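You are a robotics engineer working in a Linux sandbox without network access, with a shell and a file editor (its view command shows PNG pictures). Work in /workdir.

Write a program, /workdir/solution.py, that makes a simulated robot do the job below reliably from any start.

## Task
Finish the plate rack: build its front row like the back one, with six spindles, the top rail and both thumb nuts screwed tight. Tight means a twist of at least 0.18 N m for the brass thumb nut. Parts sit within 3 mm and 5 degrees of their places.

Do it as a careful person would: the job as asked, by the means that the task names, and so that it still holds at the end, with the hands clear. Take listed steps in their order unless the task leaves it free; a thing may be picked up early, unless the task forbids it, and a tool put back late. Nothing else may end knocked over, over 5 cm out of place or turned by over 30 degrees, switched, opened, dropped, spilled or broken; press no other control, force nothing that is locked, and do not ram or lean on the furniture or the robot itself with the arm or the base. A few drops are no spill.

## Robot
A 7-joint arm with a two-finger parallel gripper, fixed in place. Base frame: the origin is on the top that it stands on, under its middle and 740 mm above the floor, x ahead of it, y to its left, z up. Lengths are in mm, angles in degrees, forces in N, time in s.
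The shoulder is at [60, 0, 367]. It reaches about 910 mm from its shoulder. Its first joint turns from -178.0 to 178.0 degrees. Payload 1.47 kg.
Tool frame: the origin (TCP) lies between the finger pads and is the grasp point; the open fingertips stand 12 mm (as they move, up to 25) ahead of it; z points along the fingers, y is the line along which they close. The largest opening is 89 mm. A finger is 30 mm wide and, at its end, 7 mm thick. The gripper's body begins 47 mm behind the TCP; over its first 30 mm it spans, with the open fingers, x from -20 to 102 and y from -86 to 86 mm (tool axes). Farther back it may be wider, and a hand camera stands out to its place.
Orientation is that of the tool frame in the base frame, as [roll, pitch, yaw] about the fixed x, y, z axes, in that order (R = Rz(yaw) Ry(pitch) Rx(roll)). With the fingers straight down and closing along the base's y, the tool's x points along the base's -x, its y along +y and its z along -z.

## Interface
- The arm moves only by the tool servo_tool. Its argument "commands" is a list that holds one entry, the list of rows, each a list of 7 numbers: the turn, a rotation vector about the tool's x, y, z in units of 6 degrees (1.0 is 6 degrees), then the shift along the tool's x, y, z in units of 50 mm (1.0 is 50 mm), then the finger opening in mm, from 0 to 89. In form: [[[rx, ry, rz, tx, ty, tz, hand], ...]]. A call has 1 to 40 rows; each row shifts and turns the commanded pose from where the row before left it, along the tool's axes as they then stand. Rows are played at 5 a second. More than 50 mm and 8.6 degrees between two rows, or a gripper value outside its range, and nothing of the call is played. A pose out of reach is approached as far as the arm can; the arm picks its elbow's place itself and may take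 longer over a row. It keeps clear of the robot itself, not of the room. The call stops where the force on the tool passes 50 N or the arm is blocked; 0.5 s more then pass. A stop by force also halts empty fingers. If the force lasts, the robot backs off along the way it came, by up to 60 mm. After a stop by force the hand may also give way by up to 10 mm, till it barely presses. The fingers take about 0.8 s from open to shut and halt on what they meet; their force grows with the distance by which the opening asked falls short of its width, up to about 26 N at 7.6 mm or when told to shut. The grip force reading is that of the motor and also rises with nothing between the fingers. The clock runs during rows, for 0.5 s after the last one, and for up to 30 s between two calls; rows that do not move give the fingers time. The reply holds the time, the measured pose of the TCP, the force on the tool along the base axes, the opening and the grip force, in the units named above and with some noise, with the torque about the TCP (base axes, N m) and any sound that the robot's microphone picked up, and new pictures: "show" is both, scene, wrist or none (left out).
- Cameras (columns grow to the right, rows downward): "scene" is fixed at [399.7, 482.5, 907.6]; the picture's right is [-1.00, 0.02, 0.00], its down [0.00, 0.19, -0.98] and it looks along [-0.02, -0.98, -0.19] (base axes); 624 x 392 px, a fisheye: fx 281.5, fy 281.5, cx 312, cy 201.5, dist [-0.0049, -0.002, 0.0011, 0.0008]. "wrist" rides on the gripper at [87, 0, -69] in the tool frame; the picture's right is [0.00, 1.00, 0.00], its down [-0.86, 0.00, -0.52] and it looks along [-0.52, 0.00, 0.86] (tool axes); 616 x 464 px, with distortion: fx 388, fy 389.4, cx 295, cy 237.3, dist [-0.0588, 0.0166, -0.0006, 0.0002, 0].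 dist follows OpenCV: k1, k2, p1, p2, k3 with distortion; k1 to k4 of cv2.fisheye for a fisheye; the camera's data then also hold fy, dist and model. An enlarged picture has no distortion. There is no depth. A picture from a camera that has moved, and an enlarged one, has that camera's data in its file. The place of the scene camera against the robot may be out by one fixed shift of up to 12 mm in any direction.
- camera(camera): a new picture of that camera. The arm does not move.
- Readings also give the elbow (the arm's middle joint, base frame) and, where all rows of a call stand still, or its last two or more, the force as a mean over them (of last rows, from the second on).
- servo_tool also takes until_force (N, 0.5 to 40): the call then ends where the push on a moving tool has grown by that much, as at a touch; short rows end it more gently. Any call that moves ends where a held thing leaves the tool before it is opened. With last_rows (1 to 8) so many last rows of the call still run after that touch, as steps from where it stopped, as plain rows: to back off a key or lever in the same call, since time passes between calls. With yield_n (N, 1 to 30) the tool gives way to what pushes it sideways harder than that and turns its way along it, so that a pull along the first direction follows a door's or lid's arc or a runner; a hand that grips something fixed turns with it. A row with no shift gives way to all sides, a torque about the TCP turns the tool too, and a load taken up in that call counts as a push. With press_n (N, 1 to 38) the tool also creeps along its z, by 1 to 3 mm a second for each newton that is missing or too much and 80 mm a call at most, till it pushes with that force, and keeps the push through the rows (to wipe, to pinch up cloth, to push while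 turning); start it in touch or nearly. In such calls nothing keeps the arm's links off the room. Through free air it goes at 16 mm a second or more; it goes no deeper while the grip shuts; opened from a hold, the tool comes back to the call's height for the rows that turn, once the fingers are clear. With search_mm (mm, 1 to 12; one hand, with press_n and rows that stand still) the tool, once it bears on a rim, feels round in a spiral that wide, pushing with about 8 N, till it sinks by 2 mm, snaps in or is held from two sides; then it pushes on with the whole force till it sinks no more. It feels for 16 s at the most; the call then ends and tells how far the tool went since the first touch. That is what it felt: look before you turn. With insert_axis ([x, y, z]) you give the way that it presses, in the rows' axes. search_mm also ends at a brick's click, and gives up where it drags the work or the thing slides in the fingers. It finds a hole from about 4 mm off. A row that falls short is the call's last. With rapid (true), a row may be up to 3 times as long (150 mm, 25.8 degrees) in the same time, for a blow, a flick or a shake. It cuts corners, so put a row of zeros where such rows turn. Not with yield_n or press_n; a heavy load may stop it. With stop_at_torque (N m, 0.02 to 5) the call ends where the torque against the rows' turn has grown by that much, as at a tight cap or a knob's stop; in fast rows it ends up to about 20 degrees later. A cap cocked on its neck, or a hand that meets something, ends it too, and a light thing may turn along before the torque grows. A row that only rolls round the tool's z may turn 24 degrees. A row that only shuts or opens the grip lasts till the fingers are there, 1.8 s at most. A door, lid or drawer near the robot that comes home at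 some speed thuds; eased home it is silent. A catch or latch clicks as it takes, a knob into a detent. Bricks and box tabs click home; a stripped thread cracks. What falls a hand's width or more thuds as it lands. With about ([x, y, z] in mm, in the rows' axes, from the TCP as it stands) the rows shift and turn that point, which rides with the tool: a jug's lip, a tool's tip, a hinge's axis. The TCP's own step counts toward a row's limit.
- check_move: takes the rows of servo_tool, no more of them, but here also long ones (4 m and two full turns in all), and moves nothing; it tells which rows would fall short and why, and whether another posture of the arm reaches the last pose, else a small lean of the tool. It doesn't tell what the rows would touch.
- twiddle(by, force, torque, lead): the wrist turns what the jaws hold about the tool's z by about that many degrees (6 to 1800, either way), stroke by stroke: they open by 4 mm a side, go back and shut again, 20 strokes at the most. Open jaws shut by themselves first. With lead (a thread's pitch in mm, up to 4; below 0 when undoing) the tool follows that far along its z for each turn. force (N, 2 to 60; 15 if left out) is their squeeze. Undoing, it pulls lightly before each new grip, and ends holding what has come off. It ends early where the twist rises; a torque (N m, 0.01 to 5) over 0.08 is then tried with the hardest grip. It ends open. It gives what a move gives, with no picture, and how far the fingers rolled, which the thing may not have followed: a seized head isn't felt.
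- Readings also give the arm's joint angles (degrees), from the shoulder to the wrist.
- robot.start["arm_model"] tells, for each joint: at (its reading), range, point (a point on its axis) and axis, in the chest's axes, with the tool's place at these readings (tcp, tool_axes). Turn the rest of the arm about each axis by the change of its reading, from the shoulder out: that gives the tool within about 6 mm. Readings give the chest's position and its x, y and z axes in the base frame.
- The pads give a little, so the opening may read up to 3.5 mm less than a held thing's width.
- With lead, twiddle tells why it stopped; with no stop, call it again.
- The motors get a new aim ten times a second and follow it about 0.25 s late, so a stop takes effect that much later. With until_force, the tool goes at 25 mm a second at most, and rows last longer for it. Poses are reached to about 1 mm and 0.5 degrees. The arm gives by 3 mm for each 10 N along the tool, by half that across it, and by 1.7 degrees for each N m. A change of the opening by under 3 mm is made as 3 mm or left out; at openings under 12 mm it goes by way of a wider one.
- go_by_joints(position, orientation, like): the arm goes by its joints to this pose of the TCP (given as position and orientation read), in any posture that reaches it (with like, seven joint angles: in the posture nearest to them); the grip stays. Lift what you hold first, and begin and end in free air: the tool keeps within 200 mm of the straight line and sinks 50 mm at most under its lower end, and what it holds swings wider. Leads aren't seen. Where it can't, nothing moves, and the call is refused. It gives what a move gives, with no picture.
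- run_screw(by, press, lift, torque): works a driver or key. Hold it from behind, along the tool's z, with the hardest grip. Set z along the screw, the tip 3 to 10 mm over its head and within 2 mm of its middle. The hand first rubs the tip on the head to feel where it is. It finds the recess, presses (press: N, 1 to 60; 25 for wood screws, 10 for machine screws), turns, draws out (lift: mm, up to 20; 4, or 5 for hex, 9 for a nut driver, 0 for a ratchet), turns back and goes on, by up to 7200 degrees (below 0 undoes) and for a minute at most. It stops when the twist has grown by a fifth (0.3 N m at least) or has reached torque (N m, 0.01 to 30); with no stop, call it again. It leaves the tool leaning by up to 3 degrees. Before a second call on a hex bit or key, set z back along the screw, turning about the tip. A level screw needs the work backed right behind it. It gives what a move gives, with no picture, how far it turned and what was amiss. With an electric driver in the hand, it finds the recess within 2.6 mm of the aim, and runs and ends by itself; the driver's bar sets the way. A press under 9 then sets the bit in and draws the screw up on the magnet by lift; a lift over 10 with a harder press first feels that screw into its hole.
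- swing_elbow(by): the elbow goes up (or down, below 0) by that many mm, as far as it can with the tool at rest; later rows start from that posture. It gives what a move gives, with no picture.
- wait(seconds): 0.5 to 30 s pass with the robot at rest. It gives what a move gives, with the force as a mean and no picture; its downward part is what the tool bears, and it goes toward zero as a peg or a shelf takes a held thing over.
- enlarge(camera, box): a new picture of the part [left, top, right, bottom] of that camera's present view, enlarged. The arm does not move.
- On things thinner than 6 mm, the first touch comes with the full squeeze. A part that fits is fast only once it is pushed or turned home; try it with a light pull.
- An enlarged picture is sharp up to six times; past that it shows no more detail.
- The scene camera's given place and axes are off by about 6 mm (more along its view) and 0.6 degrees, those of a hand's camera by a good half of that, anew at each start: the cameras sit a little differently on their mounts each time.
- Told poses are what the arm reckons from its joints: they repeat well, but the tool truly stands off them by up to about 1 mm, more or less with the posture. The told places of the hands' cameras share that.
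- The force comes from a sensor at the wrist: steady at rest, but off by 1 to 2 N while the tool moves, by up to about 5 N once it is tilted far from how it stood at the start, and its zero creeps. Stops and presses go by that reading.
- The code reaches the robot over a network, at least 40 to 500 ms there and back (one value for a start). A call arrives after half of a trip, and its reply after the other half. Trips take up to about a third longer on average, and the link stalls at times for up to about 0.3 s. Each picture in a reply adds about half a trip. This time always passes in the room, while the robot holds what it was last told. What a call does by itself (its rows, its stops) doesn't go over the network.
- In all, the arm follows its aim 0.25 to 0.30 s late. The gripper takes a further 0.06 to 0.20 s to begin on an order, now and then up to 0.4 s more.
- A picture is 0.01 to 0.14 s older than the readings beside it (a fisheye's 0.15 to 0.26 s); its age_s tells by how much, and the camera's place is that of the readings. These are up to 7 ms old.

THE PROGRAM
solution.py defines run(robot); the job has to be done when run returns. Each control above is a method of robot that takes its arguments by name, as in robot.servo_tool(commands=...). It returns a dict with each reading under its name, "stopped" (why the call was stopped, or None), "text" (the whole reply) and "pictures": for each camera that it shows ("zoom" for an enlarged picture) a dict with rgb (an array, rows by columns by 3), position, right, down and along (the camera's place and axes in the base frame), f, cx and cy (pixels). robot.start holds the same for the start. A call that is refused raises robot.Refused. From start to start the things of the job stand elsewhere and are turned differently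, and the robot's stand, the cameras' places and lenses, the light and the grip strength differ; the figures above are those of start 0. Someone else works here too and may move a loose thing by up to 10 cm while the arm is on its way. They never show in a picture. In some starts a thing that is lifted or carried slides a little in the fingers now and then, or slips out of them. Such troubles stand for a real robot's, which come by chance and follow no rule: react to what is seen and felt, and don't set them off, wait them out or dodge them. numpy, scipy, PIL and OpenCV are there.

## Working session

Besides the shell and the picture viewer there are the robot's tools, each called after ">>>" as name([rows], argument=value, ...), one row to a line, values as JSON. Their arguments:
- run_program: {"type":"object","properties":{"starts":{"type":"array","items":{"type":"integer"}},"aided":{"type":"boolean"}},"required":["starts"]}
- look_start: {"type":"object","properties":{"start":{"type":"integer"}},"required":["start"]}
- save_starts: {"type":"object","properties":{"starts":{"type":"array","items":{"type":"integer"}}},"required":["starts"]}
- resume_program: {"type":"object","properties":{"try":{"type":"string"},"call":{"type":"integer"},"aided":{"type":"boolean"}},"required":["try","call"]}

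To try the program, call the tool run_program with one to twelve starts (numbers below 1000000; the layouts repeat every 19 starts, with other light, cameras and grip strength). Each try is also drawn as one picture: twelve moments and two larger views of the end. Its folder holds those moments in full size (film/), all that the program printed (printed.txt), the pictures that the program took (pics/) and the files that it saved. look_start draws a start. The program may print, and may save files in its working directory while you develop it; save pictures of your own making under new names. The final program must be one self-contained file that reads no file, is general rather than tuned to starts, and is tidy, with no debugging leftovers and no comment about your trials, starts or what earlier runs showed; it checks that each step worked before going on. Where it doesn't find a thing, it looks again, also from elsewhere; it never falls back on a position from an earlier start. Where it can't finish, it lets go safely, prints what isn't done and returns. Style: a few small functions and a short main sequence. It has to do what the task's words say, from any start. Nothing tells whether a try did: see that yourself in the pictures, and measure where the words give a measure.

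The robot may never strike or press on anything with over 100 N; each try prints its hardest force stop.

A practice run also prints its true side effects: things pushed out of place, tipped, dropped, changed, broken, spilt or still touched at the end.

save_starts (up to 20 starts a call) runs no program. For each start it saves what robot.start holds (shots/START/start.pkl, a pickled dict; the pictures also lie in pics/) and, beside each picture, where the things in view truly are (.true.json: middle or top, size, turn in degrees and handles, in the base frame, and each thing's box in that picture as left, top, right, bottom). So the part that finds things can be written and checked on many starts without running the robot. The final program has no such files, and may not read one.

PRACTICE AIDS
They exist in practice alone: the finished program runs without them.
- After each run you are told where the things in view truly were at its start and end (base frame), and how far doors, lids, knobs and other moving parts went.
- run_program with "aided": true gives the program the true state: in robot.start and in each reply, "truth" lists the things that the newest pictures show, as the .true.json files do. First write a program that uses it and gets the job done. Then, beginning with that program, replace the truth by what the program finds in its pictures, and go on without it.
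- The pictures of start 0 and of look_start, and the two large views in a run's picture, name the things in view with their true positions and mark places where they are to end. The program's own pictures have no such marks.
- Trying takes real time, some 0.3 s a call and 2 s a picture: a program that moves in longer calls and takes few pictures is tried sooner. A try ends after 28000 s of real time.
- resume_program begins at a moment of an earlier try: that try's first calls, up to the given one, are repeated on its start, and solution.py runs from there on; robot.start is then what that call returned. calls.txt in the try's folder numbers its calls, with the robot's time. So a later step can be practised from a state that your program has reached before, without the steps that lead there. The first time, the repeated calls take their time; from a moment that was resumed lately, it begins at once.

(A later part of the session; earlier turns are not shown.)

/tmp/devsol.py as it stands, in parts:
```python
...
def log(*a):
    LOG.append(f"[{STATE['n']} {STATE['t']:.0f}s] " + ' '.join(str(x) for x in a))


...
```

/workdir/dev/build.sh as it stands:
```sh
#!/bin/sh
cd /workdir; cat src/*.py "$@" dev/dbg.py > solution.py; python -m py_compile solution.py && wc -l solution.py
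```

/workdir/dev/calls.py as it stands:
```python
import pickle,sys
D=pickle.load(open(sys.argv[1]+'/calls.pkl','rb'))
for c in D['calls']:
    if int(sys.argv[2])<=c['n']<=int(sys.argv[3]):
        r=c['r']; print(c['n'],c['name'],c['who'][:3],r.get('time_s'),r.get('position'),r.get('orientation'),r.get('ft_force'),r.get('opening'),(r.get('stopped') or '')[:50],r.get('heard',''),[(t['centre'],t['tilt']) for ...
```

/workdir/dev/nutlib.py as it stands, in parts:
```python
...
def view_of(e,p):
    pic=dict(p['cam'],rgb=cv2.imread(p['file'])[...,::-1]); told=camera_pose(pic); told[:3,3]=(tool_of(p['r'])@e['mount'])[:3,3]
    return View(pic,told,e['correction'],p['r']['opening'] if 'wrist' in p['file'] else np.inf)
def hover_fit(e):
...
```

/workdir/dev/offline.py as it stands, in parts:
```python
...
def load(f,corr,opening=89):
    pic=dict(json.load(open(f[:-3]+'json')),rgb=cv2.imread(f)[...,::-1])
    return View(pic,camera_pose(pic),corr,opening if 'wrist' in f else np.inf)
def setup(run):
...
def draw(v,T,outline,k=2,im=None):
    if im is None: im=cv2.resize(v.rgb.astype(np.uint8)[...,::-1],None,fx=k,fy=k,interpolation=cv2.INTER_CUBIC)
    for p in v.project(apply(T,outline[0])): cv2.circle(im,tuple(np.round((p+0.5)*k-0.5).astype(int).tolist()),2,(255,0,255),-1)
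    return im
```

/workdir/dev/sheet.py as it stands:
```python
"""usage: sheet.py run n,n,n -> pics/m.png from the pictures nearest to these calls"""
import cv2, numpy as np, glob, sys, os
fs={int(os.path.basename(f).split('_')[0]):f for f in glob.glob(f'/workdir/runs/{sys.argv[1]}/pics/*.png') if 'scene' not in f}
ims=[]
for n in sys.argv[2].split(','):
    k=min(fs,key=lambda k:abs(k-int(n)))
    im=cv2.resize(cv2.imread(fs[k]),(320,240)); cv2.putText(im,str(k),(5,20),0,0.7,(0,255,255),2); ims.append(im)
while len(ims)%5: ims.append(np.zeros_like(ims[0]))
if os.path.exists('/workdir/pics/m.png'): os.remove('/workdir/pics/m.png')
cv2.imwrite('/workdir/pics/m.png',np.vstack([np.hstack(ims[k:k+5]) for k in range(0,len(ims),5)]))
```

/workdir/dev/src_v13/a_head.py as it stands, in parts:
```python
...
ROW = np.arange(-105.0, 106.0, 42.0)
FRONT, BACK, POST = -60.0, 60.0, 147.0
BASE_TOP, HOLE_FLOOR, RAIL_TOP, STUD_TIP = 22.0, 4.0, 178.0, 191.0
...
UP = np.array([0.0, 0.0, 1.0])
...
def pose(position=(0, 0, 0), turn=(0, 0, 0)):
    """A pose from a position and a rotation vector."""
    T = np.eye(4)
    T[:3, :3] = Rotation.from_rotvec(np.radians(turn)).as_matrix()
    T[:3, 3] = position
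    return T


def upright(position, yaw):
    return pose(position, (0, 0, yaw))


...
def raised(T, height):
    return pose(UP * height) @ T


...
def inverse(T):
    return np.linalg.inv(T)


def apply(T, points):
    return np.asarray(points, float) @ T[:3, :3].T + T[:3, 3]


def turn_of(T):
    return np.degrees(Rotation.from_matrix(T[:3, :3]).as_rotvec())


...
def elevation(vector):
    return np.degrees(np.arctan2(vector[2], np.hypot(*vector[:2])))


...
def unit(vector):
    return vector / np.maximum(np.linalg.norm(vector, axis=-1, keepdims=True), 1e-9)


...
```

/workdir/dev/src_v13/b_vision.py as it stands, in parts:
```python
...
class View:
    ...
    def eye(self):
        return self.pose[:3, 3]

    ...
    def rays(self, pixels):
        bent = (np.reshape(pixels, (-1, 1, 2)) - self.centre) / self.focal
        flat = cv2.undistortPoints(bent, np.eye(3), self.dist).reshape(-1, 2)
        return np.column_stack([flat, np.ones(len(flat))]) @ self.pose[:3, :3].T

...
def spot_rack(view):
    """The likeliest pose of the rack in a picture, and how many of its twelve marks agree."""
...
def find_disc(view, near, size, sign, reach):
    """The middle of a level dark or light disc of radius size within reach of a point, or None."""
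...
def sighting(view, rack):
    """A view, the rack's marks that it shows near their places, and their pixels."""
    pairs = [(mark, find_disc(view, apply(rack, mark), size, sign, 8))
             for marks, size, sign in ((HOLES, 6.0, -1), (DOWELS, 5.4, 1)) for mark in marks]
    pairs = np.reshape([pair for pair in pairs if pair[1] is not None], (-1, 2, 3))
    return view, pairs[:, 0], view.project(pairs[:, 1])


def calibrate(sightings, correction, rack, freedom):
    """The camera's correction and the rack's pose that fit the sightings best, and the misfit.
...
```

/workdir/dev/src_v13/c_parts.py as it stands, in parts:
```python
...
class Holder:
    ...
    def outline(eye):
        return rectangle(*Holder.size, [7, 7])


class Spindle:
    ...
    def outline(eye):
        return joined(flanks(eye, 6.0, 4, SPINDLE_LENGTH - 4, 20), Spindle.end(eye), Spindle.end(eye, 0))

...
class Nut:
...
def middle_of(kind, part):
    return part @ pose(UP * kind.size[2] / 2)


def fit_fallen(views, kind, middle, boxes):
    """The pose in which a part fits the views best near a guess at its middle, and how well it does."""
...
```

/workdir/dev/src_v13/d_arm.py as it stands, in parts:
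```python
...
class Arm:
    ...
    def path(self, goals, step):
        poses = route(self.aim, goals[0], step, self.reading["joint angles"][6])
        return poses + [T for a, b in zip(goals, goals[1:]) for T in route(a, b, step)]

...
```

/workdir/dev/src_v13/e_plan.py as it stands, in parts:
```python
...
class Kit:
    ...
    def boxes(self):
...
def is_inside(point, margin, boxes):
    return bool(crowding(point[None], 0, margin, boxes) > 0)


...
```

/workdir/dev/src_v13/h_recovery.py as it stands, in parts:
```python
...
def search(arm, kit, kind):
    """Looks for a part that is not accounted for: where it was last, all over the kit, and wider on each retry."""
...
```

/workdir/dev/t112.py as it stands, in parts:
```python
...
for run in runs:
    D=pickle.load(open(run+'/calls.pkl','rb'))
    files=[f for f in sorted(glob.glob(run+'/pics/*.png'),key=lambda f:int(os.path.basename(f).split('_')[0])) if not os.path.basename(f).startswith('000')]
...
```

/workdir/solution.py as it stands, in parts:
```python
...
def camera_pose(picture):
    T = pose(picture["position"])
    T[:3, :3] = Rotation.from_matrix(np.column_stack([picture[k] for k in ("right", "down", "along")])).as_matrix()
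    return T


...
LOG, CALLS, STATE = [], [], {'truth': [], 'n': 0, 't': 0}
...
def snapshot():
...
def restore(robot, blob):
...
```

```bash
cd /workdir/dev && cat > t113.py <<'EOF'
import glob,re,numpy as np,collections
D=collections.defaultdict(list); Fa=collections.defaultdict(list)
for f in sorted(glob.glob('/workdir/runs/0[3-7]*/log.txt')):
    for l in open(f):
        m=re.search(r'confirm (spindle|top rail|thumb nut) ([\d.]+) ',l)
        if m and f.split('/')[-2]>'044': D[m[1]].append(float(m[2]))
        m=re.search(r'fallen (spindle|top rail|thumb nut) ([\d.]+) ([\d.]+) tilt ([\d.]+) true-seen \[(.*)\]',l)
        if m: Fa[m[1],bool(np.linalg.norm(np.array(m[5].split(),float))<8)].append((max(float(m[2]),0),f.split('/')[-2][:3]+'/'+f.split('/')[-2][9:],l.split()[0][1:]))
for k,v in D.items(): print('confirm',k,len(v),np.sort(v)[:12])
for k,v in sorted(Fa.items()):
    print(k,len(v),np.percentile([x[0] for x in v],[0,5,25,50,75,95,100])); print('    ',sorted(v)[:12] if k[1] else sorted(v)[-12:])
EOF
python t113.py; ls ../runs/073_start262/pics/*.png | xargs -n1 basename | sed 's/.png//' | sort -n | awk -F_ '$1>=160 && $1<=420 {printf "%s%s ", $1, substr($2,1,1)}'; echo; ls ../runs/073_start268/pics/*.png | xargs -n1 basename | sed 's/.png//' | sort -n | awk -F_ '$1>=860 {printf "%s%s ", $1, substr($2,1,1)}'; echo; cat ../runs/073_start268/printed.txt
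```

```text
confirm spindle 490 [0.49 0.51 0.52 0.53 0.53 0.54 0.54 0.54 0.55 0.55 0.56 0.56]
confirm top rail 81 [0.46 0.48 0.49 0.49 0.5  0.5  0.51 0.51 0.51 0.53 0.53 0.53]
confirm thumb nut 151 [0.64 0.75 0.77 0.78 0.8  0.8  0.8  0.8  0.81 0.81 0.81 0.81]
('spindle', False) 108 [0.11 0.17 0.21 0.24 0.3  0.35 0.43]
     [(0.33, '046/157', '591'), (0.33, '061/229', '304'), (0.34, '031/100', '260'), (0.35, '046/157', '2030'), (0.35, '046/157', '2116'), (0.35, '046/157', '2177'), (0.35, '046/157', '2190'), (0.37, '046/157', '420'), (0.39, '061/227', '381'), (0.4, '031/102', '473'), (0.4, '042/134', '1066'), (0.43, '046/157', '816')]
('spindle', True) 71 [0.33  0.35  0.42  0.52  0.58  0.655 0.7  ]
     [(0.33, '046/157', '1703'), (0.34, '046/157', '2250'), (0.34, '046/157', '647'), (0.35, '046/157', '133'), (0.35, '046/157', '2937'), (0.37, '046/157', '1194'), (0.37, '046/157', '1971'), (0.37, '046/157', '3169'), (0.38, '046/157', '1454'), (0.38, '046/157', '2500'), (0.39, '046/157', '2714'), (0.39, '046/157', '406')]
('thumb nut', False) 105 [0.01 0.01 0.09 0.21 0.26 0.36 0.74]
     [(0.3, '061/224', '639'), (0.3, '061/234', '1238'), (0.31, '061/234', '693'), (0.32, '061/234', '1044'), (0.35, '061/234', '1002'), (0.36, '061/229', '866'), (0.36, '061/234', '894'), (0.41, '061/234', '1197'), (0.42, '053/176', '1375'), (0.46, '061/234', '1434'), (0.57, '057/212', '592'), (0.74, '057/219', '765')]
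('thumb nut', True) 155 [0.41 0.47 0.62 0.71 0.79 0.85 0.92]
     [(0.41, '046/170', '420'), (0.43, '057/217', '487'), (0.43, '060/223', '76'), (0.44, '061/225', '662'), (0.45, '057/212', '472'), (0.45, '057/218', '700'), (0.46, '046/170', '935'), (0.47, '046/170', '661'), (0.47, '046/170', '902'), (0.48, '057/217', '586'), (0.49, '057/217', '456'), (0.49, '057/217', '555')]
('top rail', False) 129 [0.13 0.16 0.22 0.25 0.27 0.35 0.64]
     [(0.32, '031/101', '1093'), (0.33, '031/102', '755'), (0.33, '031/102', '996'), (0.34, '031/102', '813'), (0.35, '031/102', '1406'), (0.35, '031/102', '1630'), (0.39, '031/101', '1960'), (0.41, '031/101', '1066'), (0.63, '031/102', '1246'), (0.63, '031/102', '1693'), (0.63, '031/102', '835'), (0.64, '031/102', '1468')]
('top rail', True) 67 [0.24 0.29 0.62 0.77 0.79 0.86 0.87]
     [(0.24, '031/102', '1315'), (0.25, '031/102', '1539'), (0.29, '031/101', '409'), (0.29, '031/101', '831'), (0.29, '031/102', '618'), (0.3, '031/101', '1236'), (0.3, '031/101', '1669'), (0.59, '040/132', '266'), (0.6, '033/107', '103'), (0.6, '034/107', '30'), (0.6, '040/132', '301'), (0.6, '040/132', '338')]
170w 177w 181z 184z 187z 192z 196w 201w 205w 210w 214z 219z 223z 227z 245w 248z 251z 256z 260z 267w 272z 274z 276z 278z 281z 283z 285z 287z 289z 291z 293z 295z 296z 297z 304z 312w 316w 319w 323w 326z 330z 333z 336z 340w 345w 349w 353w 357z 362z 365z 369z 372w 376w 379w 382w 386w 389w 394w 398w 402z 405z 409z 414z 417z 420z 
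872w 876w 880w 884w 888z 891z 895z 900z 904z 908z 912z 916z 920w 924w 928w 932w 936z 939z 943z 947z 952w 956w 959w 962w 965w 968w 971w 974w 977w 980w 983w 986w 991w 995w 999w 1004w 1011w 1014w 1018w 1021w 1025w 1029w 1033w 1037w 1041w 1045w 1049w 1053w 1057w 1062w 1065z 1068z 1071z 1075z 
Trouble: the fingers are empty.
Trouble: the fingers are empty.
Trouble: the arm was stopped: out of reach, approached as far as the arm can.
Trouble: the arm was stopped: out of reach, approached as far as the arm can.
Trouble: the fingers are empty.
Trouble: the fingers are empty.
Stopped, because 6 attempts failed. Not done: putting on the second nut, tightening the second nut, the last look at the rack.
```

```bash
cd /workdir/dev && cat > t114.py <<'EOF'
from offline import *
F,corr,kit=setup('073_start268')
# the rack as it stood then
for n in (860,864,868):
    k=min(F,key=lambda k:abs(k-n)); v=load(F[k],corr); r,sc=spot_rack(v); print(k,F[k][-14:],sc)
kit.loose=[]; kit.fitted+=[(Spindle,pose((x,FRONT,HOLE_FLOOR))) for x in ROW]+[(Rail,pose((0,FRONT,160)))]
def centre(views):
    A=[];b=[]
    for v in views:
        d=unit(v.rays(np.array(v.light.shape[::-1])/2.)[0]); P=np.eye(3)-np.outer(d,d); A.append(P); b.append(P@v.eye)
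    return np.linalg.lstsq(np.vstack(A),np.concatenate(b),rcond=None)[0]
rows=[]
for ns in ((888,891,895,900),(936,939,943,947),(1065,1068,1071,1075)):
    views=[load(F[n],corr) for n in ns]; mid=centre(views)
    T,s=fit_fallen(views,Nut,pose(mid),kit.boxes())
    m=middle_of(Nut,T)[:3,3]
    print(ns,'guess',apply(inverse(kit.rack),mid),'fit',apply(inverse(kit.rack),m),s,'tilt',90-elevation(T[:3,2]),is_inside(m,2,kit.boxes()))
    row=[]
    for v in views:
        im=draw(v,T,Nut.outline(apply(inverse(T),v.eye)),1); im[v.covered>0]//=2; row.append(cv2.resize(im,(400,300)))
    rows.append(np.hstack(row))
print([apply(inverse(kit.rack),T[:3,3]) for T in kit.holders])
cv2.imwrite('/workdir/pics/a114.png',np.vstack(rows))
EOF
OMP_NUM_THREADS=1 python t114.py
```

```text
849 s/849_zoom.png 0.0
872 /872_wrist.png 0.0
872 /872_wrist.png 0.0
(888, 891, 895, 900) guess [-231.98   80.45    7.73] fit [-233.08   79.11    7.67] 0.4918867878106766 tilt 17.369181851860276 True
(936, 939, 943, 947) guess [-240.85   72.04   31.82] fit [-242.75   74.29   32.32] 0.4065959015532499 tilt 72.92281022147822 False
(1065, 1068, 1071, 1075) guess [-221.14   86.5    24.1 ] fit [-227.7    84.32   28.54] 0.3770970389811975 tilt 66.388856958481 False
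[array([-240.13,   -5.27,   -0.  ]), array([-240.23,   64.68,   -0.  ]), array([-240.05,  -75.37,   -0.  ]), array([240.08,  65.33,  -0.  ]), array([240.15,  -4.51,  -0.  ]), array([240.26, -74.61,  -0.  ])]
```

View /workdir/pics/a114.png

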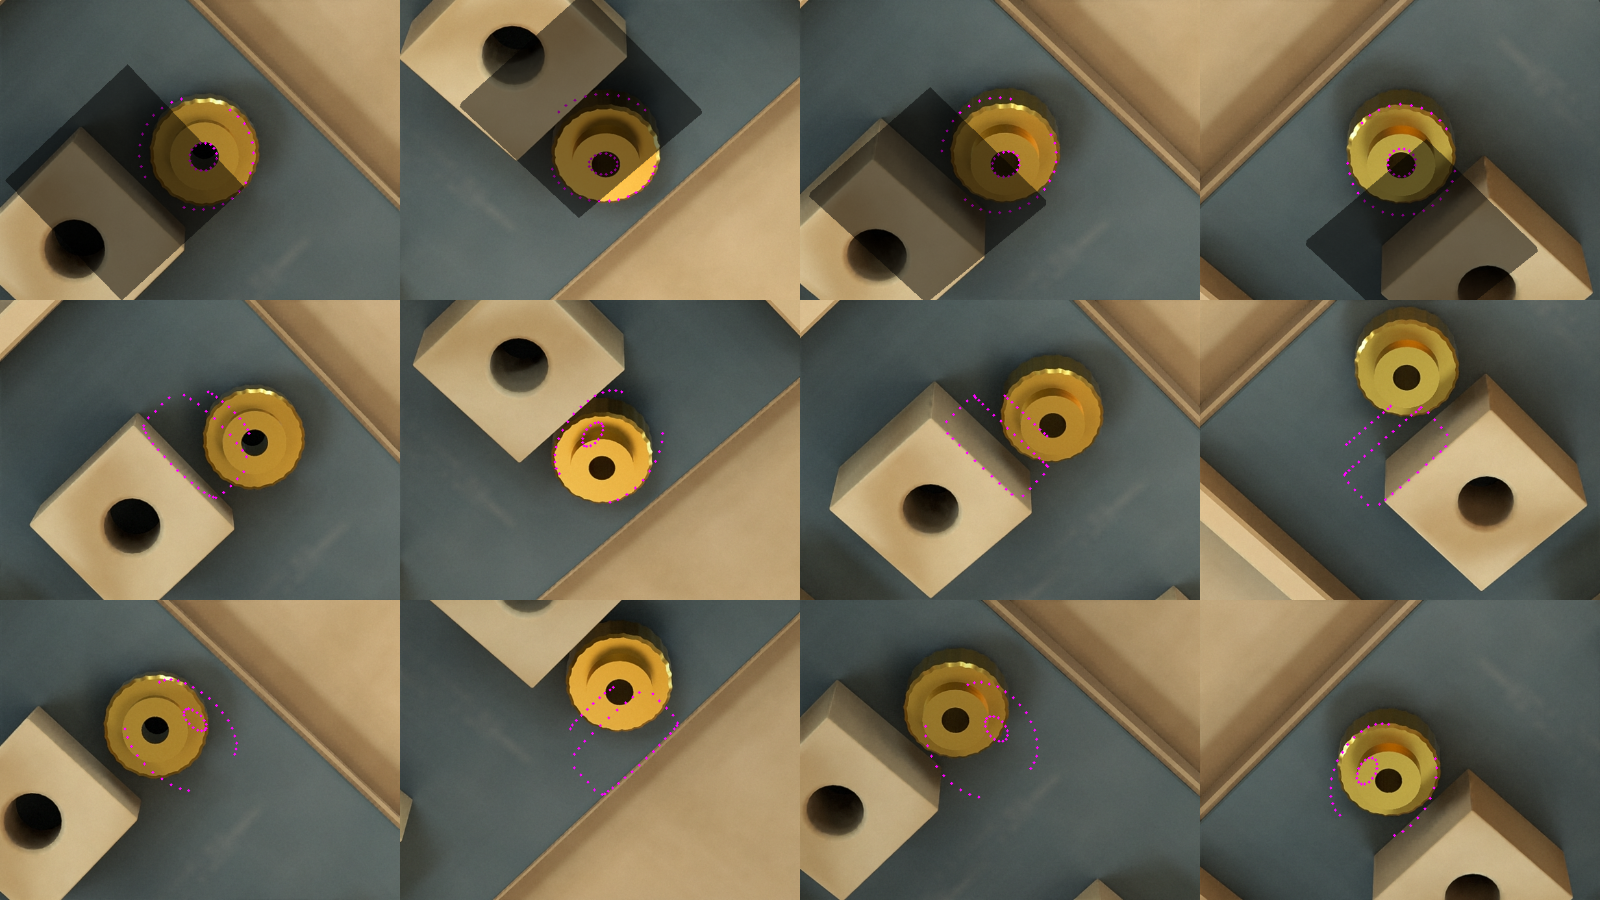

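```bash
cd /workdir/dev && cat > t115.py <<'EOF'
from offline import *
F,corr,kit=setup('073_start268'); R0=kit.rack
for k in sorted(F):
    if k<380 or 'wrist' not in F[k]: continue
    v=load(F[k],corr); m=sighting(v,R0)
    if len(m[1])<5:
        seen,sc=spot_rack(v)
        if sc>=5:
            if seen[:3,0]@R0[:3,0]<0: seen=seen@upright((0,2*BACK,0),180)
            m=sighting(v,raised(seen,R0[2,3]-seen[2,3]))
    s=''
    if len(m[1])>=5:
        _,r,mis=calibrate([m],corr,R0,0.001); d=inverse(R0)@r; s=f'rack {d[:2,3]} {turn_of(d)[2]:.2f} mis {mis:.2f}'
    hs=[]
    for H in kit.holders:
        p=find_disc(v,apply(H,UP*24),7,-1,16)
        if p is not None: hs.append((apply(inverse(R0),H[:3,3])[:2].round().tolist(),apply(inverse(R0),p)[:2].round(1)-apply(inverse(R0),H[:3,3])[:2].round(1)))
    if s or hs: print(k,s,' '.join(f'{a}{b}' for a,b in hs if a[0]<0 or len(hs)<3))
EOF
OMP_NUM_THREADS=1 python t115.py | cut -c1-170 | awk 'NR%2==1' | head -70
```

```text
384 rack [  -2.41 -120.56] 0.13 mis 0.17 [240.0, 65.0][-2.5 -1.2] [240.0, -5.0][-2.4 -0.9]
398  [-240.0, -75.0][-0.4  0.3]
448  [240.0, -75.0][1.2 0.6]
467 rack [ 0.55 -0.32] 0.20 mis 0.04 [-240.0, -5.0][0.6 0. ]
473  
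479  [240.0, -5.0][ 0.2 -0.8] [240.0, -75.0][ 0.1 -0.6]
529  [-240.0, -5.0][-0.2  0. ] [-240.0, -75.0][0.  0.1]
536  [-240.0, -5.0][0.5 0.7] [-240.0, -75.0][0.7 1.1]
584  [-240.0, -5.0][-0.1 -1.1] [-240.0, 65.0][-0.1 -1.3] [-240.0, -75.0][-0.3 -1. ]
592  [-240.0, -5.0][0.7 0.2] [-240.0, -75.0][-0.1  0.1]
637 rack [ 0.49 -0.45] 0.20 mis 0.03 [-240.0, -5.0][ 0.5 -0.1]
642  [-240.0, -5.0][-0.1  0.1] [-240.0, 65.0][ 0.  -0.1] [-240.0, -75.0][0.1 0.5]
650  [-240.0, -5.0][-0.9 -0.2] [-240.0, 65.0][-0.9 -0.4] [-240.0, -75.0][-0.9  0.1]
704 rack [ 0.36 -0.44] 0.20 mis 0.04 [-240.0, -5.0][ 0.3 -0.1]
709  [-240.0, -5.0][0. 0.] [-240.0, 65.0][ 0.  -0.2] [-240.0, -75.0][0.2 0.4]
715  [-240.0, -5.0][-1.  -0.2] [-240.0, 65.0][-1.1 -0.5] [-240.0, -75.0][-1.   0.1]
770 rack [ 0.16 -0.16] 0.19 mis 0.03 [-240.0, -5.0][0.1 0.3]
775  [-240.0, -5.0][0.1 0.1] [-240.0, 65.0][ 0.2 -0.3] [-240.0, -75.0][0.4 0.4]
782  [-240.0, -5.0][-1.  -0.7] [-240.0, 65.0][-1.1 -0.9] [-240.0, -75.0][-0.9 -0.3]
822 rack [ 5.42 -8.24] 2.27 mis 0.02 [-240.0, -5.0][  5.  -19.6] [-240.0, -75.0][  7.  -18.9]
831  [-240.0, 65.0][  2.3 -20.1]
837  [-240.0, 65.0][  2.4 -19.6] [-240.0, -75.0][  6.9 -19.3]
876  [-240.0, -5.0][  4.5 -19.1] [-240.0, -75.0][  6.6 -18.7]
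884  [-240.0, -5.0][  5.1 -18.6] [-240.0, 65.0][  2.7 -18.9] [-240.0, -75.0][  7.4 -18.5]
928  [-240.0, -5.0][  3.  -19.7] [-240.0, -75.0][  5.3 -19.5]
952  
959  
965 rack [ 5.25 -8.2 ] 2.39 mis 0.01 [240.0, 65.0][ 1.  -4.2]
971 rack [ 5.35 -8.16] 2.35 mis 0.04 [-240.0, -75.0][  7.3 -19.3]
1011  [240.0, -75.0][ 5.5 -5.4]
1021  [-240.0, -5.0][  3.9 -19.5] [-240.0, -75.0][  6.1 -19.1]
1029  [-240.0, 65.0][  2.4 -18.9]
1037  
1045  
1053  [240.0, -75.0][ 4.8 -3.5]
1062  [-240.0, 65.0][  3. -19.]
```

```bash
cd /workdir/dev && python - <<'EOF'
import glob,os
run='/workdir/runs/073_start268'
fs=sorted([f for f in glob.glob(run+'/pics/*.png') if not os.path.basename(f).startswith('000')],key=lambda f:int(os.path.basename(f).split('_')[0]))
L=[l.split() for l in open(run+'/calls.txt')]
it=iter(fs); out=[]
for l in L:
    s=f"{l[0]}:{l[3][:5]}@{float(l[1]):.0f}"
    if l[3] in('camera','enlarge'): s+='['+os.path.basename(next(it))[:-4].split('_')[0]+']'
    out.append(s)
i=[k for k,s in enumerate(out) if '[704]' in s][0]; j=[k for k,s in enumerate(out) if '[872]' in s][0]
print(' '.join(out[i:j+1]))
EOF
python sheet.py 073_start268 721,725,729,733,786,790,794,798,822,826,831,837,841,845,849
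```

```text
650:camer@1069[704] 651:servo@1071 652:camer@1071[706] 653:check@1072 654:servo@1075 655:camer@1075[709] 656:check@1075 657:servo@1079 658:camer@1079[712] 659:check@1080 660:servo@1083 661:camer@1083[715] 662:check@1083 663:servo@1087 664:camer@1087[719] 665:check@1088 666:servo@1092 667:swing@1093 668:enlar@1093[723] 669:check@1093 670:servo@1097 671:swing@1098 672:enlar@1098[727] 673:check@1098 674:servo@1102 675:swing@1103 676:enlar@1103[731] 677:check@1103 678:servo@1107 679:swing@1108 680:enlar@1108[735] 681:servo@1114 682:check@1127 683:check@1128 684:check@1128 685:servo@1133 686:servo@1134 687:servo@1136 688:servo@1137 689:servo@1138 690:servo@1139 691:servo@1143 692:servo@1144 693:servo@1149 694:servo@1155 695:servo@1156 696:servo@1158 697:servo@1159 698:servo@1160 699:servo@1161 700:servo@1167 701:servo@1168 702:check@1168 703:check@1169 704:check@1169 705:check@1169 706:servo@1172 707:check@1172 708:check@1172 709:check@1172 710:check@1172 711:servo@1174 712:servo@1177 713:swing@1179 714:camer@1179[770] 715:servo@1181 716:camer@1181[772] 717:check@1181 718:servo@1184 719:camer@1184[775] 720:check@1185 721:servo@1189 722:camer@1189[778] 723:check@1189 724:servo@1192 725:swing@1194 726:camer@1194[782] 727:check@1194 728:servo@1197 729:swing@1198 730:camer@1198[786] 731:check@1200 732:servo@1204 733:swing@1205 734:enlar@1205[791] 735:check@1205 736:servo@1209 737:swing@1210 738:enlar@1210[795] 739:check@1210 740:servo@1214 741:swing@1215 742:enlar@1215[799] 743:check@1215 744:servo@1218 745:swing@1220 746:enlar@1220[803] 747:servo@1226 748:check@1253 749:check@1253 750:check@1253 751:servo@1256 752:servo@1258 753:servo@1261 754:servo@1267 755:servo@1276 756:servo@1277 757:check@1277 758:check@1278 759:check@1278 760:check@1278 761:servo@1280 762:servo@1286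 763:swing@1287 764:camer@1287[822] 765:servo@1289 766:camer@1289[824] 767:check@1289 768:servo@1292 769:camer@1292[827] 770:check@1292 771:servo@1296 772:swing@1297 773:camer@1297[831] 774:check@1297 775:servo@1301 776:camer@1301[834] 777:check@1301 778:servo@1304 779:camer@1305[837] 780:check@1306 781:servo@1310 782:enlar@1310[840] 783:check@1310 784:servo@1314 785:enlar@1314[843] 786:check@1314 787:servo@1318 788:enlar@1318[846] 789:check@1318 790:servo@1322 791:enlar@1322[849] 792:servo@1328 793:check@1348 794:check@1349 795:check@1349 796:servo@1352 797:servo@1354 798:servo@1357 799:servo@1359 800:servo@1367 801:servo@1369 802:servo@1370 803:servo@1376 804:servo@1377 805:check@1378 806:check@1378 807:check@1378 808:check@1378 809:servo@1380 810:check@1381 811:servo@1384 812:swing@1386 813:camer@1386[872]
```

View /workdir/pics/m.png

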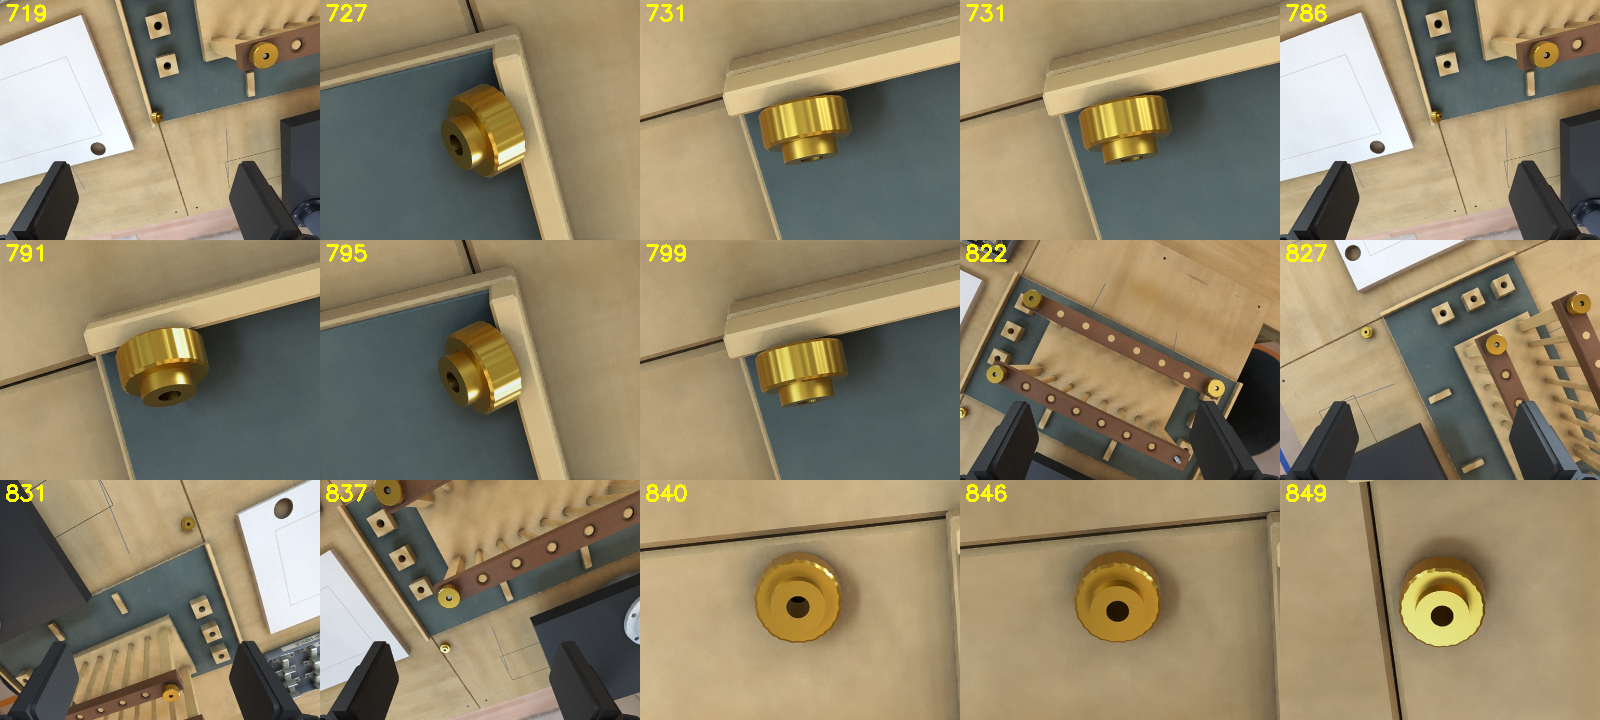

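```bash
cd /workdir/dev && cat > resume2.py <<'EOF'
"""usage: resume2.py run 'kit statements' 'statements' [extra] -> a solution.py that goes on from a final-build try"""
import subprocess,sys
subprocess.run(['/workdir/dev/build.sh'])
from offline import *
import pickle,base64
F,corr,kit=setup(sys.argv[1]); exec(sys.argv[2])
S.STATE['kit']=kit
p=json.load(open(f'/workdir/runs/{sys.argv[1]}/pics/000_wrist.json'))
blob=base64.b64encode(pickle.dumps((S.snapshot(),corr,None))).decode()
body=''.join('    '+l+'\n' for l in sys.argv[3].split('\n'))
open('/workdir/dev/_resume.py','w').write(f'\n\ndef run(robot):\n    arm, kit = restore(robot, "{blob}")\n    arm.mount = inverse(arm.tool) @ camera_pose(robot.start["pictures"]["wrist"])\n{body}')
subprocess.run(['/workdir/dev/build.sh',*sys.argv[4:],'dev/_resume.py'])
EOF
python resume2.py 073_start268 'kit.loose=[]; kit.fitted+=[(Spindle,pose((x,FRONT,HOLE_FLOOR))) for x in ROW]+[(Rail,pose((0,FRONT,160))),(Nut,pose((-147,FRONT,178)))]; kit.suspect=kit.rack@pose((-285,-180,0)); kit.retries=3' 'part = search(arm, kit, Nut)
set_right(arm, kit, Nut, part)'
```

```text
1820 solution.py
1827 solution.py
```

>>> resume_program(try="073_start268", call=716, aided=true)

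```text
start 268: the program ran to its end; ended at 1271 s after 51 calls; force stops 0; side effects: none; picture: runs/074_start268/film.png
truly, at the start (base frame, mm): plate rack middle [358.0, 155.0, 111.0], turned -92.0 degrees; maple spindle middle [292.0, 398.0, 100.0], turned -92.0 degrees; maple spindle middle [362.0, 395.0, 100.0], turned -92.0 degrees; maple spindle middle [432.0, 393.0, 100.0], turned -92.0 degrees; maple spindle middle [275.0, -82.0, 100.0], turned -92.0 degrees; maple spindle middle [344.0, -84.0, 100.0], turned -92.0 degrees; maple spindle middle [414.0, -87.0, 100.0], turned -92.0 degrees; walnut top rail middle [203.0, 161.0, 33.0], turned -92.0 degrees; brass thumb nut middle [217.0, 401.0, 22.0], turned -92.0 degrees; brass thumb nut middle [200.0, -79.0, 22.0], turned -92.0 degrees; plate rack kit board middle [323.0, 157.0, 19.0], turned -92.0 degrees
truly, at the end (base frame, mm): plate rack middle [358.0, 155.0, 111.0], turned -92.0 degrees; maple spindle middle [300.0, 220.0, 104.0], turned -106.0 degrees; maple spindle middle [299.0, 178.0, 104.0], turned -119.0 degrees; maple spindle middle [301.0, 262.0, 104.0], turned -92.0 degrees; maple spindle middle [296.0, 94.0, 104.0], turned -47.0 degrees; maple spindle middle [297.0, 136.0, 104.0], turned -48.0 degrees; maple spindle middle [294.0, 52.0, 104.0], turned -33.0 degrees; walnut top rail middle [297.0, 157.0, 183.0], turned -92.0 degrees; brass thumb nut middle [303.0, 304.0, 200.0], turned -125.0 degrees; brass thumb nut middle [214.0, 305.0, 22.0], turned -20.0 degrees; plate rack kit board middle [323.0, 157.0, 19.0], turned -92.0 degrees
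end 51 1270.9
```

```bash
cd /workdir && cut -c1-260 runs/074_start268/log.txt; python dev/calls.py runs/074_start268 30 51 | cut -c1-230
```

```text
[14 1198s] search thumb nut [-285. -180.    0.] 4 [[-148.0, -61.0, 196.0], [-144.0, -62.0, 186.0], [-285.0, -174.0, 9.0], [-285.0, -174.0, 17.0]]
[30 1219s] fallen thumb nut 0.47 0.29 tilt 64.7 true-seen [ 2.7 -4.7  5.3] tilt 122
[31 1225s] regrasp options 50 150
[34 1225s] regrasp 9.8 5.9 1.1 leans [0, -38] tip at [-11.5   0.   16.1] rest [-144.4 -151.4    3.6] 27 [-21.  57. -12.]
[45 1266s] lowered thumb nut True -3.2 [-1.0, -0.3, 2.4]
30 enlarge ['zoom', 'ring', 'search'] None None None None None   [([194.0, 445.0, 29.0], 122)]
31 servo_tool ['play', 'grip', 'set_right'] 1225.2 [257.5, 427.7, 259.2] [-179.9, -5.7, -16.6] [-0.8, -0.3, 1.1] 33.1   [([194.0, 445.0, 29.0], 122)]
32 check_move ['can_reach', '<genexpr>', 'passable'] None None None None None   [([194.0, 445.0, 29.0], 122)]
33 check_move ['can_reach', '<genexpr>', 'passable'] None None None None None   [([194.0, 445.0, 29.0], 122)]
34 check_move ['can_reach', '<genexpr>', 'passable'] None None None None None   [([194.0, 445.0, 29.0], 122)]
35 servo_tool ['play', 'move', 'set_right'] 1240.3 [188.8, 436.8, 67.2] [-179.5, -0.1, 88.2] [-0.8, -0.3, 1.3] 33.1   [([194.0, 445.0, 29.0], 122)]
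36 servo_tool ['play', 'move', 'place'] 1241.6 [191.3, 437.4, 67.0] [179.8, 0.1, 88.2] [-0.9, -0.3, 1.1] 33.1   [([194.0, 445.0, 29.0], 122)]
37 servo_tool ['play', 'feel_down', 'close_on'] 1245.0 [191.4, 437.1, 40.6] [179.8, 0.1, 88.2] [-0.9, -0.3, 1.2] 33.1   [([194.0, 445.0, 29.0], 122)]
38 servo_tool ['play', 'grip', 'close_on'] 1246.5 [191.3, 437.1, 40.6] [179.8, 0.1, 88.2] [-0.9, -0.7, 1.8] 24.8   [([192.0, 444.0, 29.0], 123)]
39 servo_tool ['play', 'move', 'set_down'] 1253.4 [213.3, 301.9, 106.1] [180.0, 37.7, 102.9] [-0.7, -0.2, 0.4] 24.8   [([214.0, 300.0, 92.0], 161)]
40 servo_tool ['play', 'move', 'place'] 1255.0 [214.2, 301.8, 74.3] [180.0, 37.7, 102.9] [-0.7, -0.7, 0.4] 24.8   [([215.0, 300.0, 61.0], 161)]
41 servo_tool ['play', 'move', 'place'] 1256.3 [212.9, 302.0, 74.4] [180.0, 37.7, 102.9] [-0.9, -0.5, 0.5] 24.8   [([213.0, 301.0, 61.0], 161)]
42 servo_tool ['play', 'move', 'place'] 1257.6 [213.0, 302.0, 74.4] [180.0, 37.7, 102.9] [-0.4, -0.5, 0.6] 24.8   [([213.0, 301.0, 61.0], 161)]
43 servo_tool ['play', 'move', 'place'] 1258.8 [213.6, 301.3, 73.9] [180.0, 37.7, 102.9] [-0.5, -0.2, 0.7] 24.8   [([214.0, 300.0, 60.0], 161)]
44 servo_tool ['play', 'move', 'place'] 1260.1 [213.6, 301.3, 73.8] [180.0, 37.7, 102.9] [-0.5, -0.2, 0.5] 24.8   [([214.0, 300.0, 60.0], 161)]
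45 servo_tool ['play', 'feel_down', 'lower_into'] 1266.2 [213.6, 302.7, 43.0] [180.0, 37.7, 102.9] [-1.0, -0.3, 2.4] 24.8 stopped in row 27: the force on the tool changed b  [([214.0, 301.0, 29.0], 161)]
46 servo_tool ['play', 'grip', 'release'] 1267.7 [213.5, 302.7, 43.0] [180.0, 37.7, 102.9] [-0.8, -0.3, 1.2] 39.2   [([214.0, 305.0, 22.0], 180)]
47 check_move ['can_reach', '<lambda>', 'way_up'] None None None None None   [([214.0, 305.0, 22.0], 180)]
48 check_move ['can_reach', '<lambda>', 'way_up'] None None None None None   [([214.0, 305.0, 22.0], 180)]
49 check_move ['can_reach', '<lambda>', 'way_up'] None None None None None   [([214.0, 305.0, 22.0], 180)]
50 check_move ['can_reach', '<lambda>', 'way_up'] None None None None None   [([214.0, 305.0, 22.0], 180)]
51 servo_tool ['play', 'move', 'rise'] 1270.9 [213.4, 302.8, 271.6] [180.0, 37.7, 102.9] [-0.9, -0.3, 0.9] 39.2   [([214.0, 305.0, 22.0], 180)]
```

```bash
cd /workdir && cat > solution.py <<'EOF'
def run(robot):
    print(robot.start["text"][:900])
EOF
```

```text
(no output)
```

>>> resume_program(try="073_start268", call=753)

```text
start 268: the program ran to its end; ended at 1261 s after 0 calls; force stops 0; side effects: none; picture: runs/075_start268/film.png
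truly, at the start (base frame, mm): plate rack middle [358.0, 155.0, 111.0], turned -92.0 degrees; maple spindle middle [292.0, 398.0, 100.0], turned -92.0 degrees; maple spindle middle [362.0, 395.0, 100.0], turned -92.0 degrees; maple spindle middle [432.0, 393.0, 100.0], turned -92.0 degrees; maple spindle middle [275.0, -82.0, 100.0], turned -92.0 degrees; maple spindle middle [344.0, -84.0, 100.0], turned -92.0 degrees; maple spindle middle [414.0, -87.0, 100.0], turned -92.0 degrees; walnut top rail middle [203.0, 161.0, 33.0], turned -92.0 degrees; brass thumb nut middle [217.0, 401.0, 22.0], turned -92.0 degrees; brass thumb nut middle [200.0, -79.0, 22.0], turned -92.0 degrees; plate rack kit board middle [323.0, 157.0, 19.0], turned -92.0 degrees
truly, at the end (base frame, mm): plate rack middle [358.0, 155.0, 111.0], turned -92.0 degrees; maple spindle middle [300.0, 220.0, 104.0], turned -106.0 degrees; maple spindle middle [299.0, 178.0, 104.0], turned -119.0 degrees; maple spindle middle [301.0, 262.0, 104.0], turned -92.0 degrees; maple spindle middle [296.0, 94.0, 104.0], turned -47.0 degrees; maple spindle middle [297.0, 136.0, 104.0], turned -48.0 degrees; maple spindle middle [294.0, 52.0, 104.0], turned -33.0 degrees; walnut top rail middle [297.0, 157.0, 183.0], turned -92.0 degrees; brass thumb nut middle [303.0, 304.0, 200.0], turned -125.0 degrees; brass thumb nut middle [194.0, 445.0, 29.0], turned -20.0 degrees; bored cabinet door middle [275.0, 750.0, 10.0], turned -90.0 degrees; plate rack kit board middle [323.0, 157.0, 19.0], turned -92.0 degrees; cup hinge middle [517.0, 608.0, 22.0], turned -92.0 degrees; cup hinge tray middle [570.0, 610.0, 15.0], turned -90.0 degrees
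time_s: 1261.2
position: [177.1, 449.0, 41.8]
orientation: [179.9, -15.0, -4.7]
ft_force: [-0.8, -0.1, 1.2]
ft_torque: [0.03, -0.05, 0.01]
opening: 33.1
finger_force: 0.2
joint angles: [113.1, 38.4, -30.2, 129.0, 10.5, 17.9, 83.1]
elbow: [-0.9, 209.9, 569.0]
joints allow a turn about the tool's z of: [0.0, -310.0]
chest position: [-0.1, 0.1, 367.1]
chest axes: [[1.0, 0.0, 0.0], [0.0, 1.0, 0.0], [0.0, 0.0, 1.0]]
```

>>> resume_program(try="073_start268", call=754)

```text
start 268: the program ran to its end; ended at 1267 s after 0 calls; force stops 0; side effects: plate rack kit is still touched; plate nut2 is still touched; picture: runs/076_start268/film.png
truly, at the start (base frame, mm): plate rack middle [358.0, 155.0, 111.0], turned -92.0 degrees; maple spindle middle [292.0, 398.0, 100.0], turned -92.0 degrees; maple spindle middle [362.0, 395.0, 100.0], turned -92.0 degrees; maple spindle middle [432.0, 393.0, 100.0], turned -92.0 degrees; maple spindle middle [275.0, -82.0, 100.0], turned -92.0 degrees; maple spindle middle [344.0, -84.0, 100.0], turned -92.0 degrees; maple spindle middle [414.0, -87.0, 100.0], turned -92.0 degrees; walnut top rail middle [203.0, 161.0, 33.0], turned -92.0 degrees; brass thumb nut middle [217.0, 401.0, 22.0], turned -92.0 degrees; brass thumb nut middle [200.0, -79.0, 22.0], turned -92.0 degrees; plate rack kit board middle [323.0, 157.0, 19.0], turned -92.0 degrees
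truly, at the end (base frame, mm): plate rack middle [358.0, 155.0, 111.0], turned -92.0 degrees; maple spindle middle [300.0, 220.0, 104.0], turned -106.0 degrees; maple spindle middle [299.0, 178.0, 104.0], turned -119.0 degrees; maple spindle middle [301.0, 262.0, 104.0], turned -92.0 degrees; maple spindle middle [296.0, 94.0, 104.0], turned -47.0 degrees; maple spindle middle [297.0, 136.0, 104.0], turned -48.0 degrees; maple spindle middle [294.0, 52.0, 104.0], turned -33.0 degrees; walnut top rail middle [297.0, 157.0, 183.0], turned -92.0 degrees; brass thumb nut middle [303.0, 304.0, 200.0], turned -125.0 degrees; brass thumb nut middle [194.0, 446.0, 27.0], turned -2.0 degrees; bored cabinet door middle [275.0, 750.0, 10.0], turned -90.0 degrees; plate rack kit board middle [323.0, 157.0, 19.0], turned -92.0 degrees; cup hinge middle [517.0, 608.0, 22.0], turned -92.0 degrees; cup hinge tray middle [570.0, 610.0, 15.0], turned -90.0 degrees
time_s: 1267.1
position: [177.1, 450.7, 41.8]
orientation: [-179.8, -15.4, -4.0]
ft_force: [1.1, 3.8, 2.8]
mean force: [0.53, 2.63, 2.59]
ft_torque: [0.14, -0.19, 0.29]
opening: 24.5
finger_force: 28.0
joint angles: [113.6, 38.6, -30.5, 129.0, 10.2, 17.3, 83.0]
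elbow: [-3.1, 211.0, 568.1]
joints allow a turn about the tool's z of: [0.0, -310.0]
chest position: [-0.1, 0.1, 367.1]
chest axes: [[1.0, 0.0, 0.0], [0.0, 1.0, 0.0], [0.0, 0.0, 1.0]]
```

>>> resume_program(try="073_start268", call=755)

```text
start 268: the program ran to its end; ended at 1276 s after 0 calls; force stops 0; side effects: none; picture: runs/077_start268/film.png
truly, at the start (base frame, mm): plate rack middle [358.0, 155.0, 111.0], turned -92.0 degrees; maple spindle middle [292.0, 398.0, 100.0], turned -92.0 degrees; maple spindle middle [362.0, 395.0, 100.0], turned -92.0 degrees; maple spindle middle [432.0, 393.0, 100.0], turned -92.0 degrees; maple spindle middle [275.0, -82.0, 100.0], turned -92.0 degrees; maple spindle middle [344.0, -84.0, 100.0], turned -92.0 degrees; maple spindle middle [414.0, -87.0, 100.0], turned -92.0 degrees; walnut top rail middle [203.0, 161.0, 33.0], turned -92.0 degrees; brass thumb nut middle [217.0, 401.0, 22.0], turned -92.0 degrees; brass thumb nut middle [200.0, -79.0, 22.0], turned -92.0 degrees; plate rack kit board middle [323.0, 157.0, 19.0], turned -92.0 degrees
truly, at the end (base frame, mm): plate rack middle [350.0, 150.0, 111.0], turned -90.0 degrees; maple spindle middle [290.0, 213.0, 104.0], turned -101.0 degrees; maple spindle middle [290.0, 171.0, 104.0], turned -116.0 degrees; maple spindle middle [289.0, 255.0, 104.0], turned -87.0 degrees; maple spindle middle [290.0, 87.0, 104.0], turned -45.0 degrees; maple spindle middle [290.0, 129.0, 104.0], turned -42.0 degrees; maple spindle middle [290.0, 45.0, 104.0], turned -30.0 degrees; walnut top rail middle [289.0, 150.0, 183.0], turned -90.0 degrees; brass thumb nut middle [290.0, 297.0, 200.0], turned -123.0 degrees; plate rack kit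 board middle [311.0, 152.0, 19.0], turned -90.0 degrees
time_s: 1275.8
position: [208.1, 307.2, 245.2]
orientation: [179.9, 47.4, 132.7]
ft_force: [-0.7, -0.5, 1.3]
ft_torque: [0.17, 0.06, 0.06]
opening: 0.0
finger_force: 21.5
joint angles: [133.5, 10.2, -48.8, 129.4, -27.3, 78.8, -35.9]
elbow: [29.1, 89.9, 649.0]
joints allow a turn about the tool's z of: [170.0, -140.0]
chest position: [-0.1, 0.1, 367.1]
chest axes: [[1.0, 0.0, 0.0], [0.0, 1.0, 0.0], [0.0, 0.0, 1.0]]
heard: thud
```

```bash
cd /workdir && cp dev/final_v13.py solution.py
```

```text
(no output)
```

```bash
cd /workdir && sh dev/build.sh && cd dev && cat > t116.py <<'EOF'
"""data set of fallen-nut rings -> rings.pkl"""
from nutlib import *
import glob,os,re
out=[]
for run in sorted(glob.glob('/workdir/runs/0[3-7]*')):
    if not os.path.exists(run+'/calls.pkl') or not os.path.exists(run+'/pics'): continue
    D=pickle.load(open(run+'/calls.pkl','rb'))
    files=[f for f in sorted(glob.glob(run+'/pics/*.png'),key=lambda f:int(os.path.basename(f).split('_')[0])) if not os.path.basename(f).startswith('000')]
    pc=[c for c in D['calls'] if c['name'] in('enlarge','camera')]
    if len(files)<len(pc): continue
    files=files[len(files)-len(pc):]
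    C={c['n']:c for c in D['calls']}; F={c['n']:f for c,f in zip(pc,files)}
    for l in open(run+'/log.txt'):
        if 'fallen thumb nut' not in l: continue
        n=int(l[1:].split()[0])
        ns=[]; k=n
        while k>0 and 'ring' in C[k]['who'] and C[k]['name']!='camera' and len(ns)<4:
            if C[k]['name']=='enlarge': ns.append(k)
            k-=1
        if len(ns)<2 or not C[n]['kit'] or 'fallen' not in C[n]['kit']: continue
        def rec(k):
            m=k
            while 'orientation' not in C[m]['r']: m-=1
            return dict(file=F[k],cam=C[k]['pics']['zoom'],r={a:C[m]['r'][a] for a in('position','orientation','opening')})
        ps=[rec(k) for k in ns[::-1]]
        if any('zoom' not in p['file'] for p in ps): continue
        e=dict(mount=D['mount'],correction=D['correction'],ps=ps,kit=C[n]['kit'],name=run.split('/')[-1].replace('_start','/')+f':{n}')
        views=[view_of(e,p) for p in ps]; A=[];b=[]
        for v in views:
            d=unit(v.rays(np.array(v.light.shape[::-1])/2.)[0]); P=np.eye(3)-np.outer(d,d); A.append(P); b.append(P@v.eye)
        e['guess']=np.linalg.lstsq(np.vstack(A),np.concatenate(b),rcond=None)[0]
        if not any('truth' in C[k]['r'] for k in ns): continue
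        ts=[t for k in ns for t in C[k]['r'].get('truth',[]) if t['name']=='brass thumb nut']
        t=min(ts,key=lambda t:np.linalg.norm(t['centre']-e['guess'])) if ts else None
        e['truth']=t if t and np.linalg.norm(t['centre']-e['guess'])<40 else None
        out.append(e)
pickle.dump(out,open('rings.pkl','wb'))
P=[e for e in out if e['truth']]; print(len(out),len(P)); print(P[0]['truth'])
print(np.percentile([np.linalg.norm(e['truth']['centre']-e['guess']) for e in P],[0,25,50,75,90,100]))
import collections; print(sorted(collections.Counter(round(e['truth']['tilt'],-1) for e in P).items()))
EOF
OMP_NUM_THREADS=1 python t116.py
```

```text
1820 solution.py
261 162
{'name': 'brass thumb nut', 'centre': [706.0, -267.0, 26.0], 'size': [25.0, 25.0, 16.0], 'yaw': 17.0, 'tilt': 49, 'foot_top_z': [11.0, 40.0]}
[ 0.42  1.72  3.26  5.97  7.99 25.27]
[(0, 83), (30, 1), (40, 5), (50, 1), (90, 21), (100, 7), (110, 7), (120, 3), (140, 1), (150, 1), (180, 32)]
```

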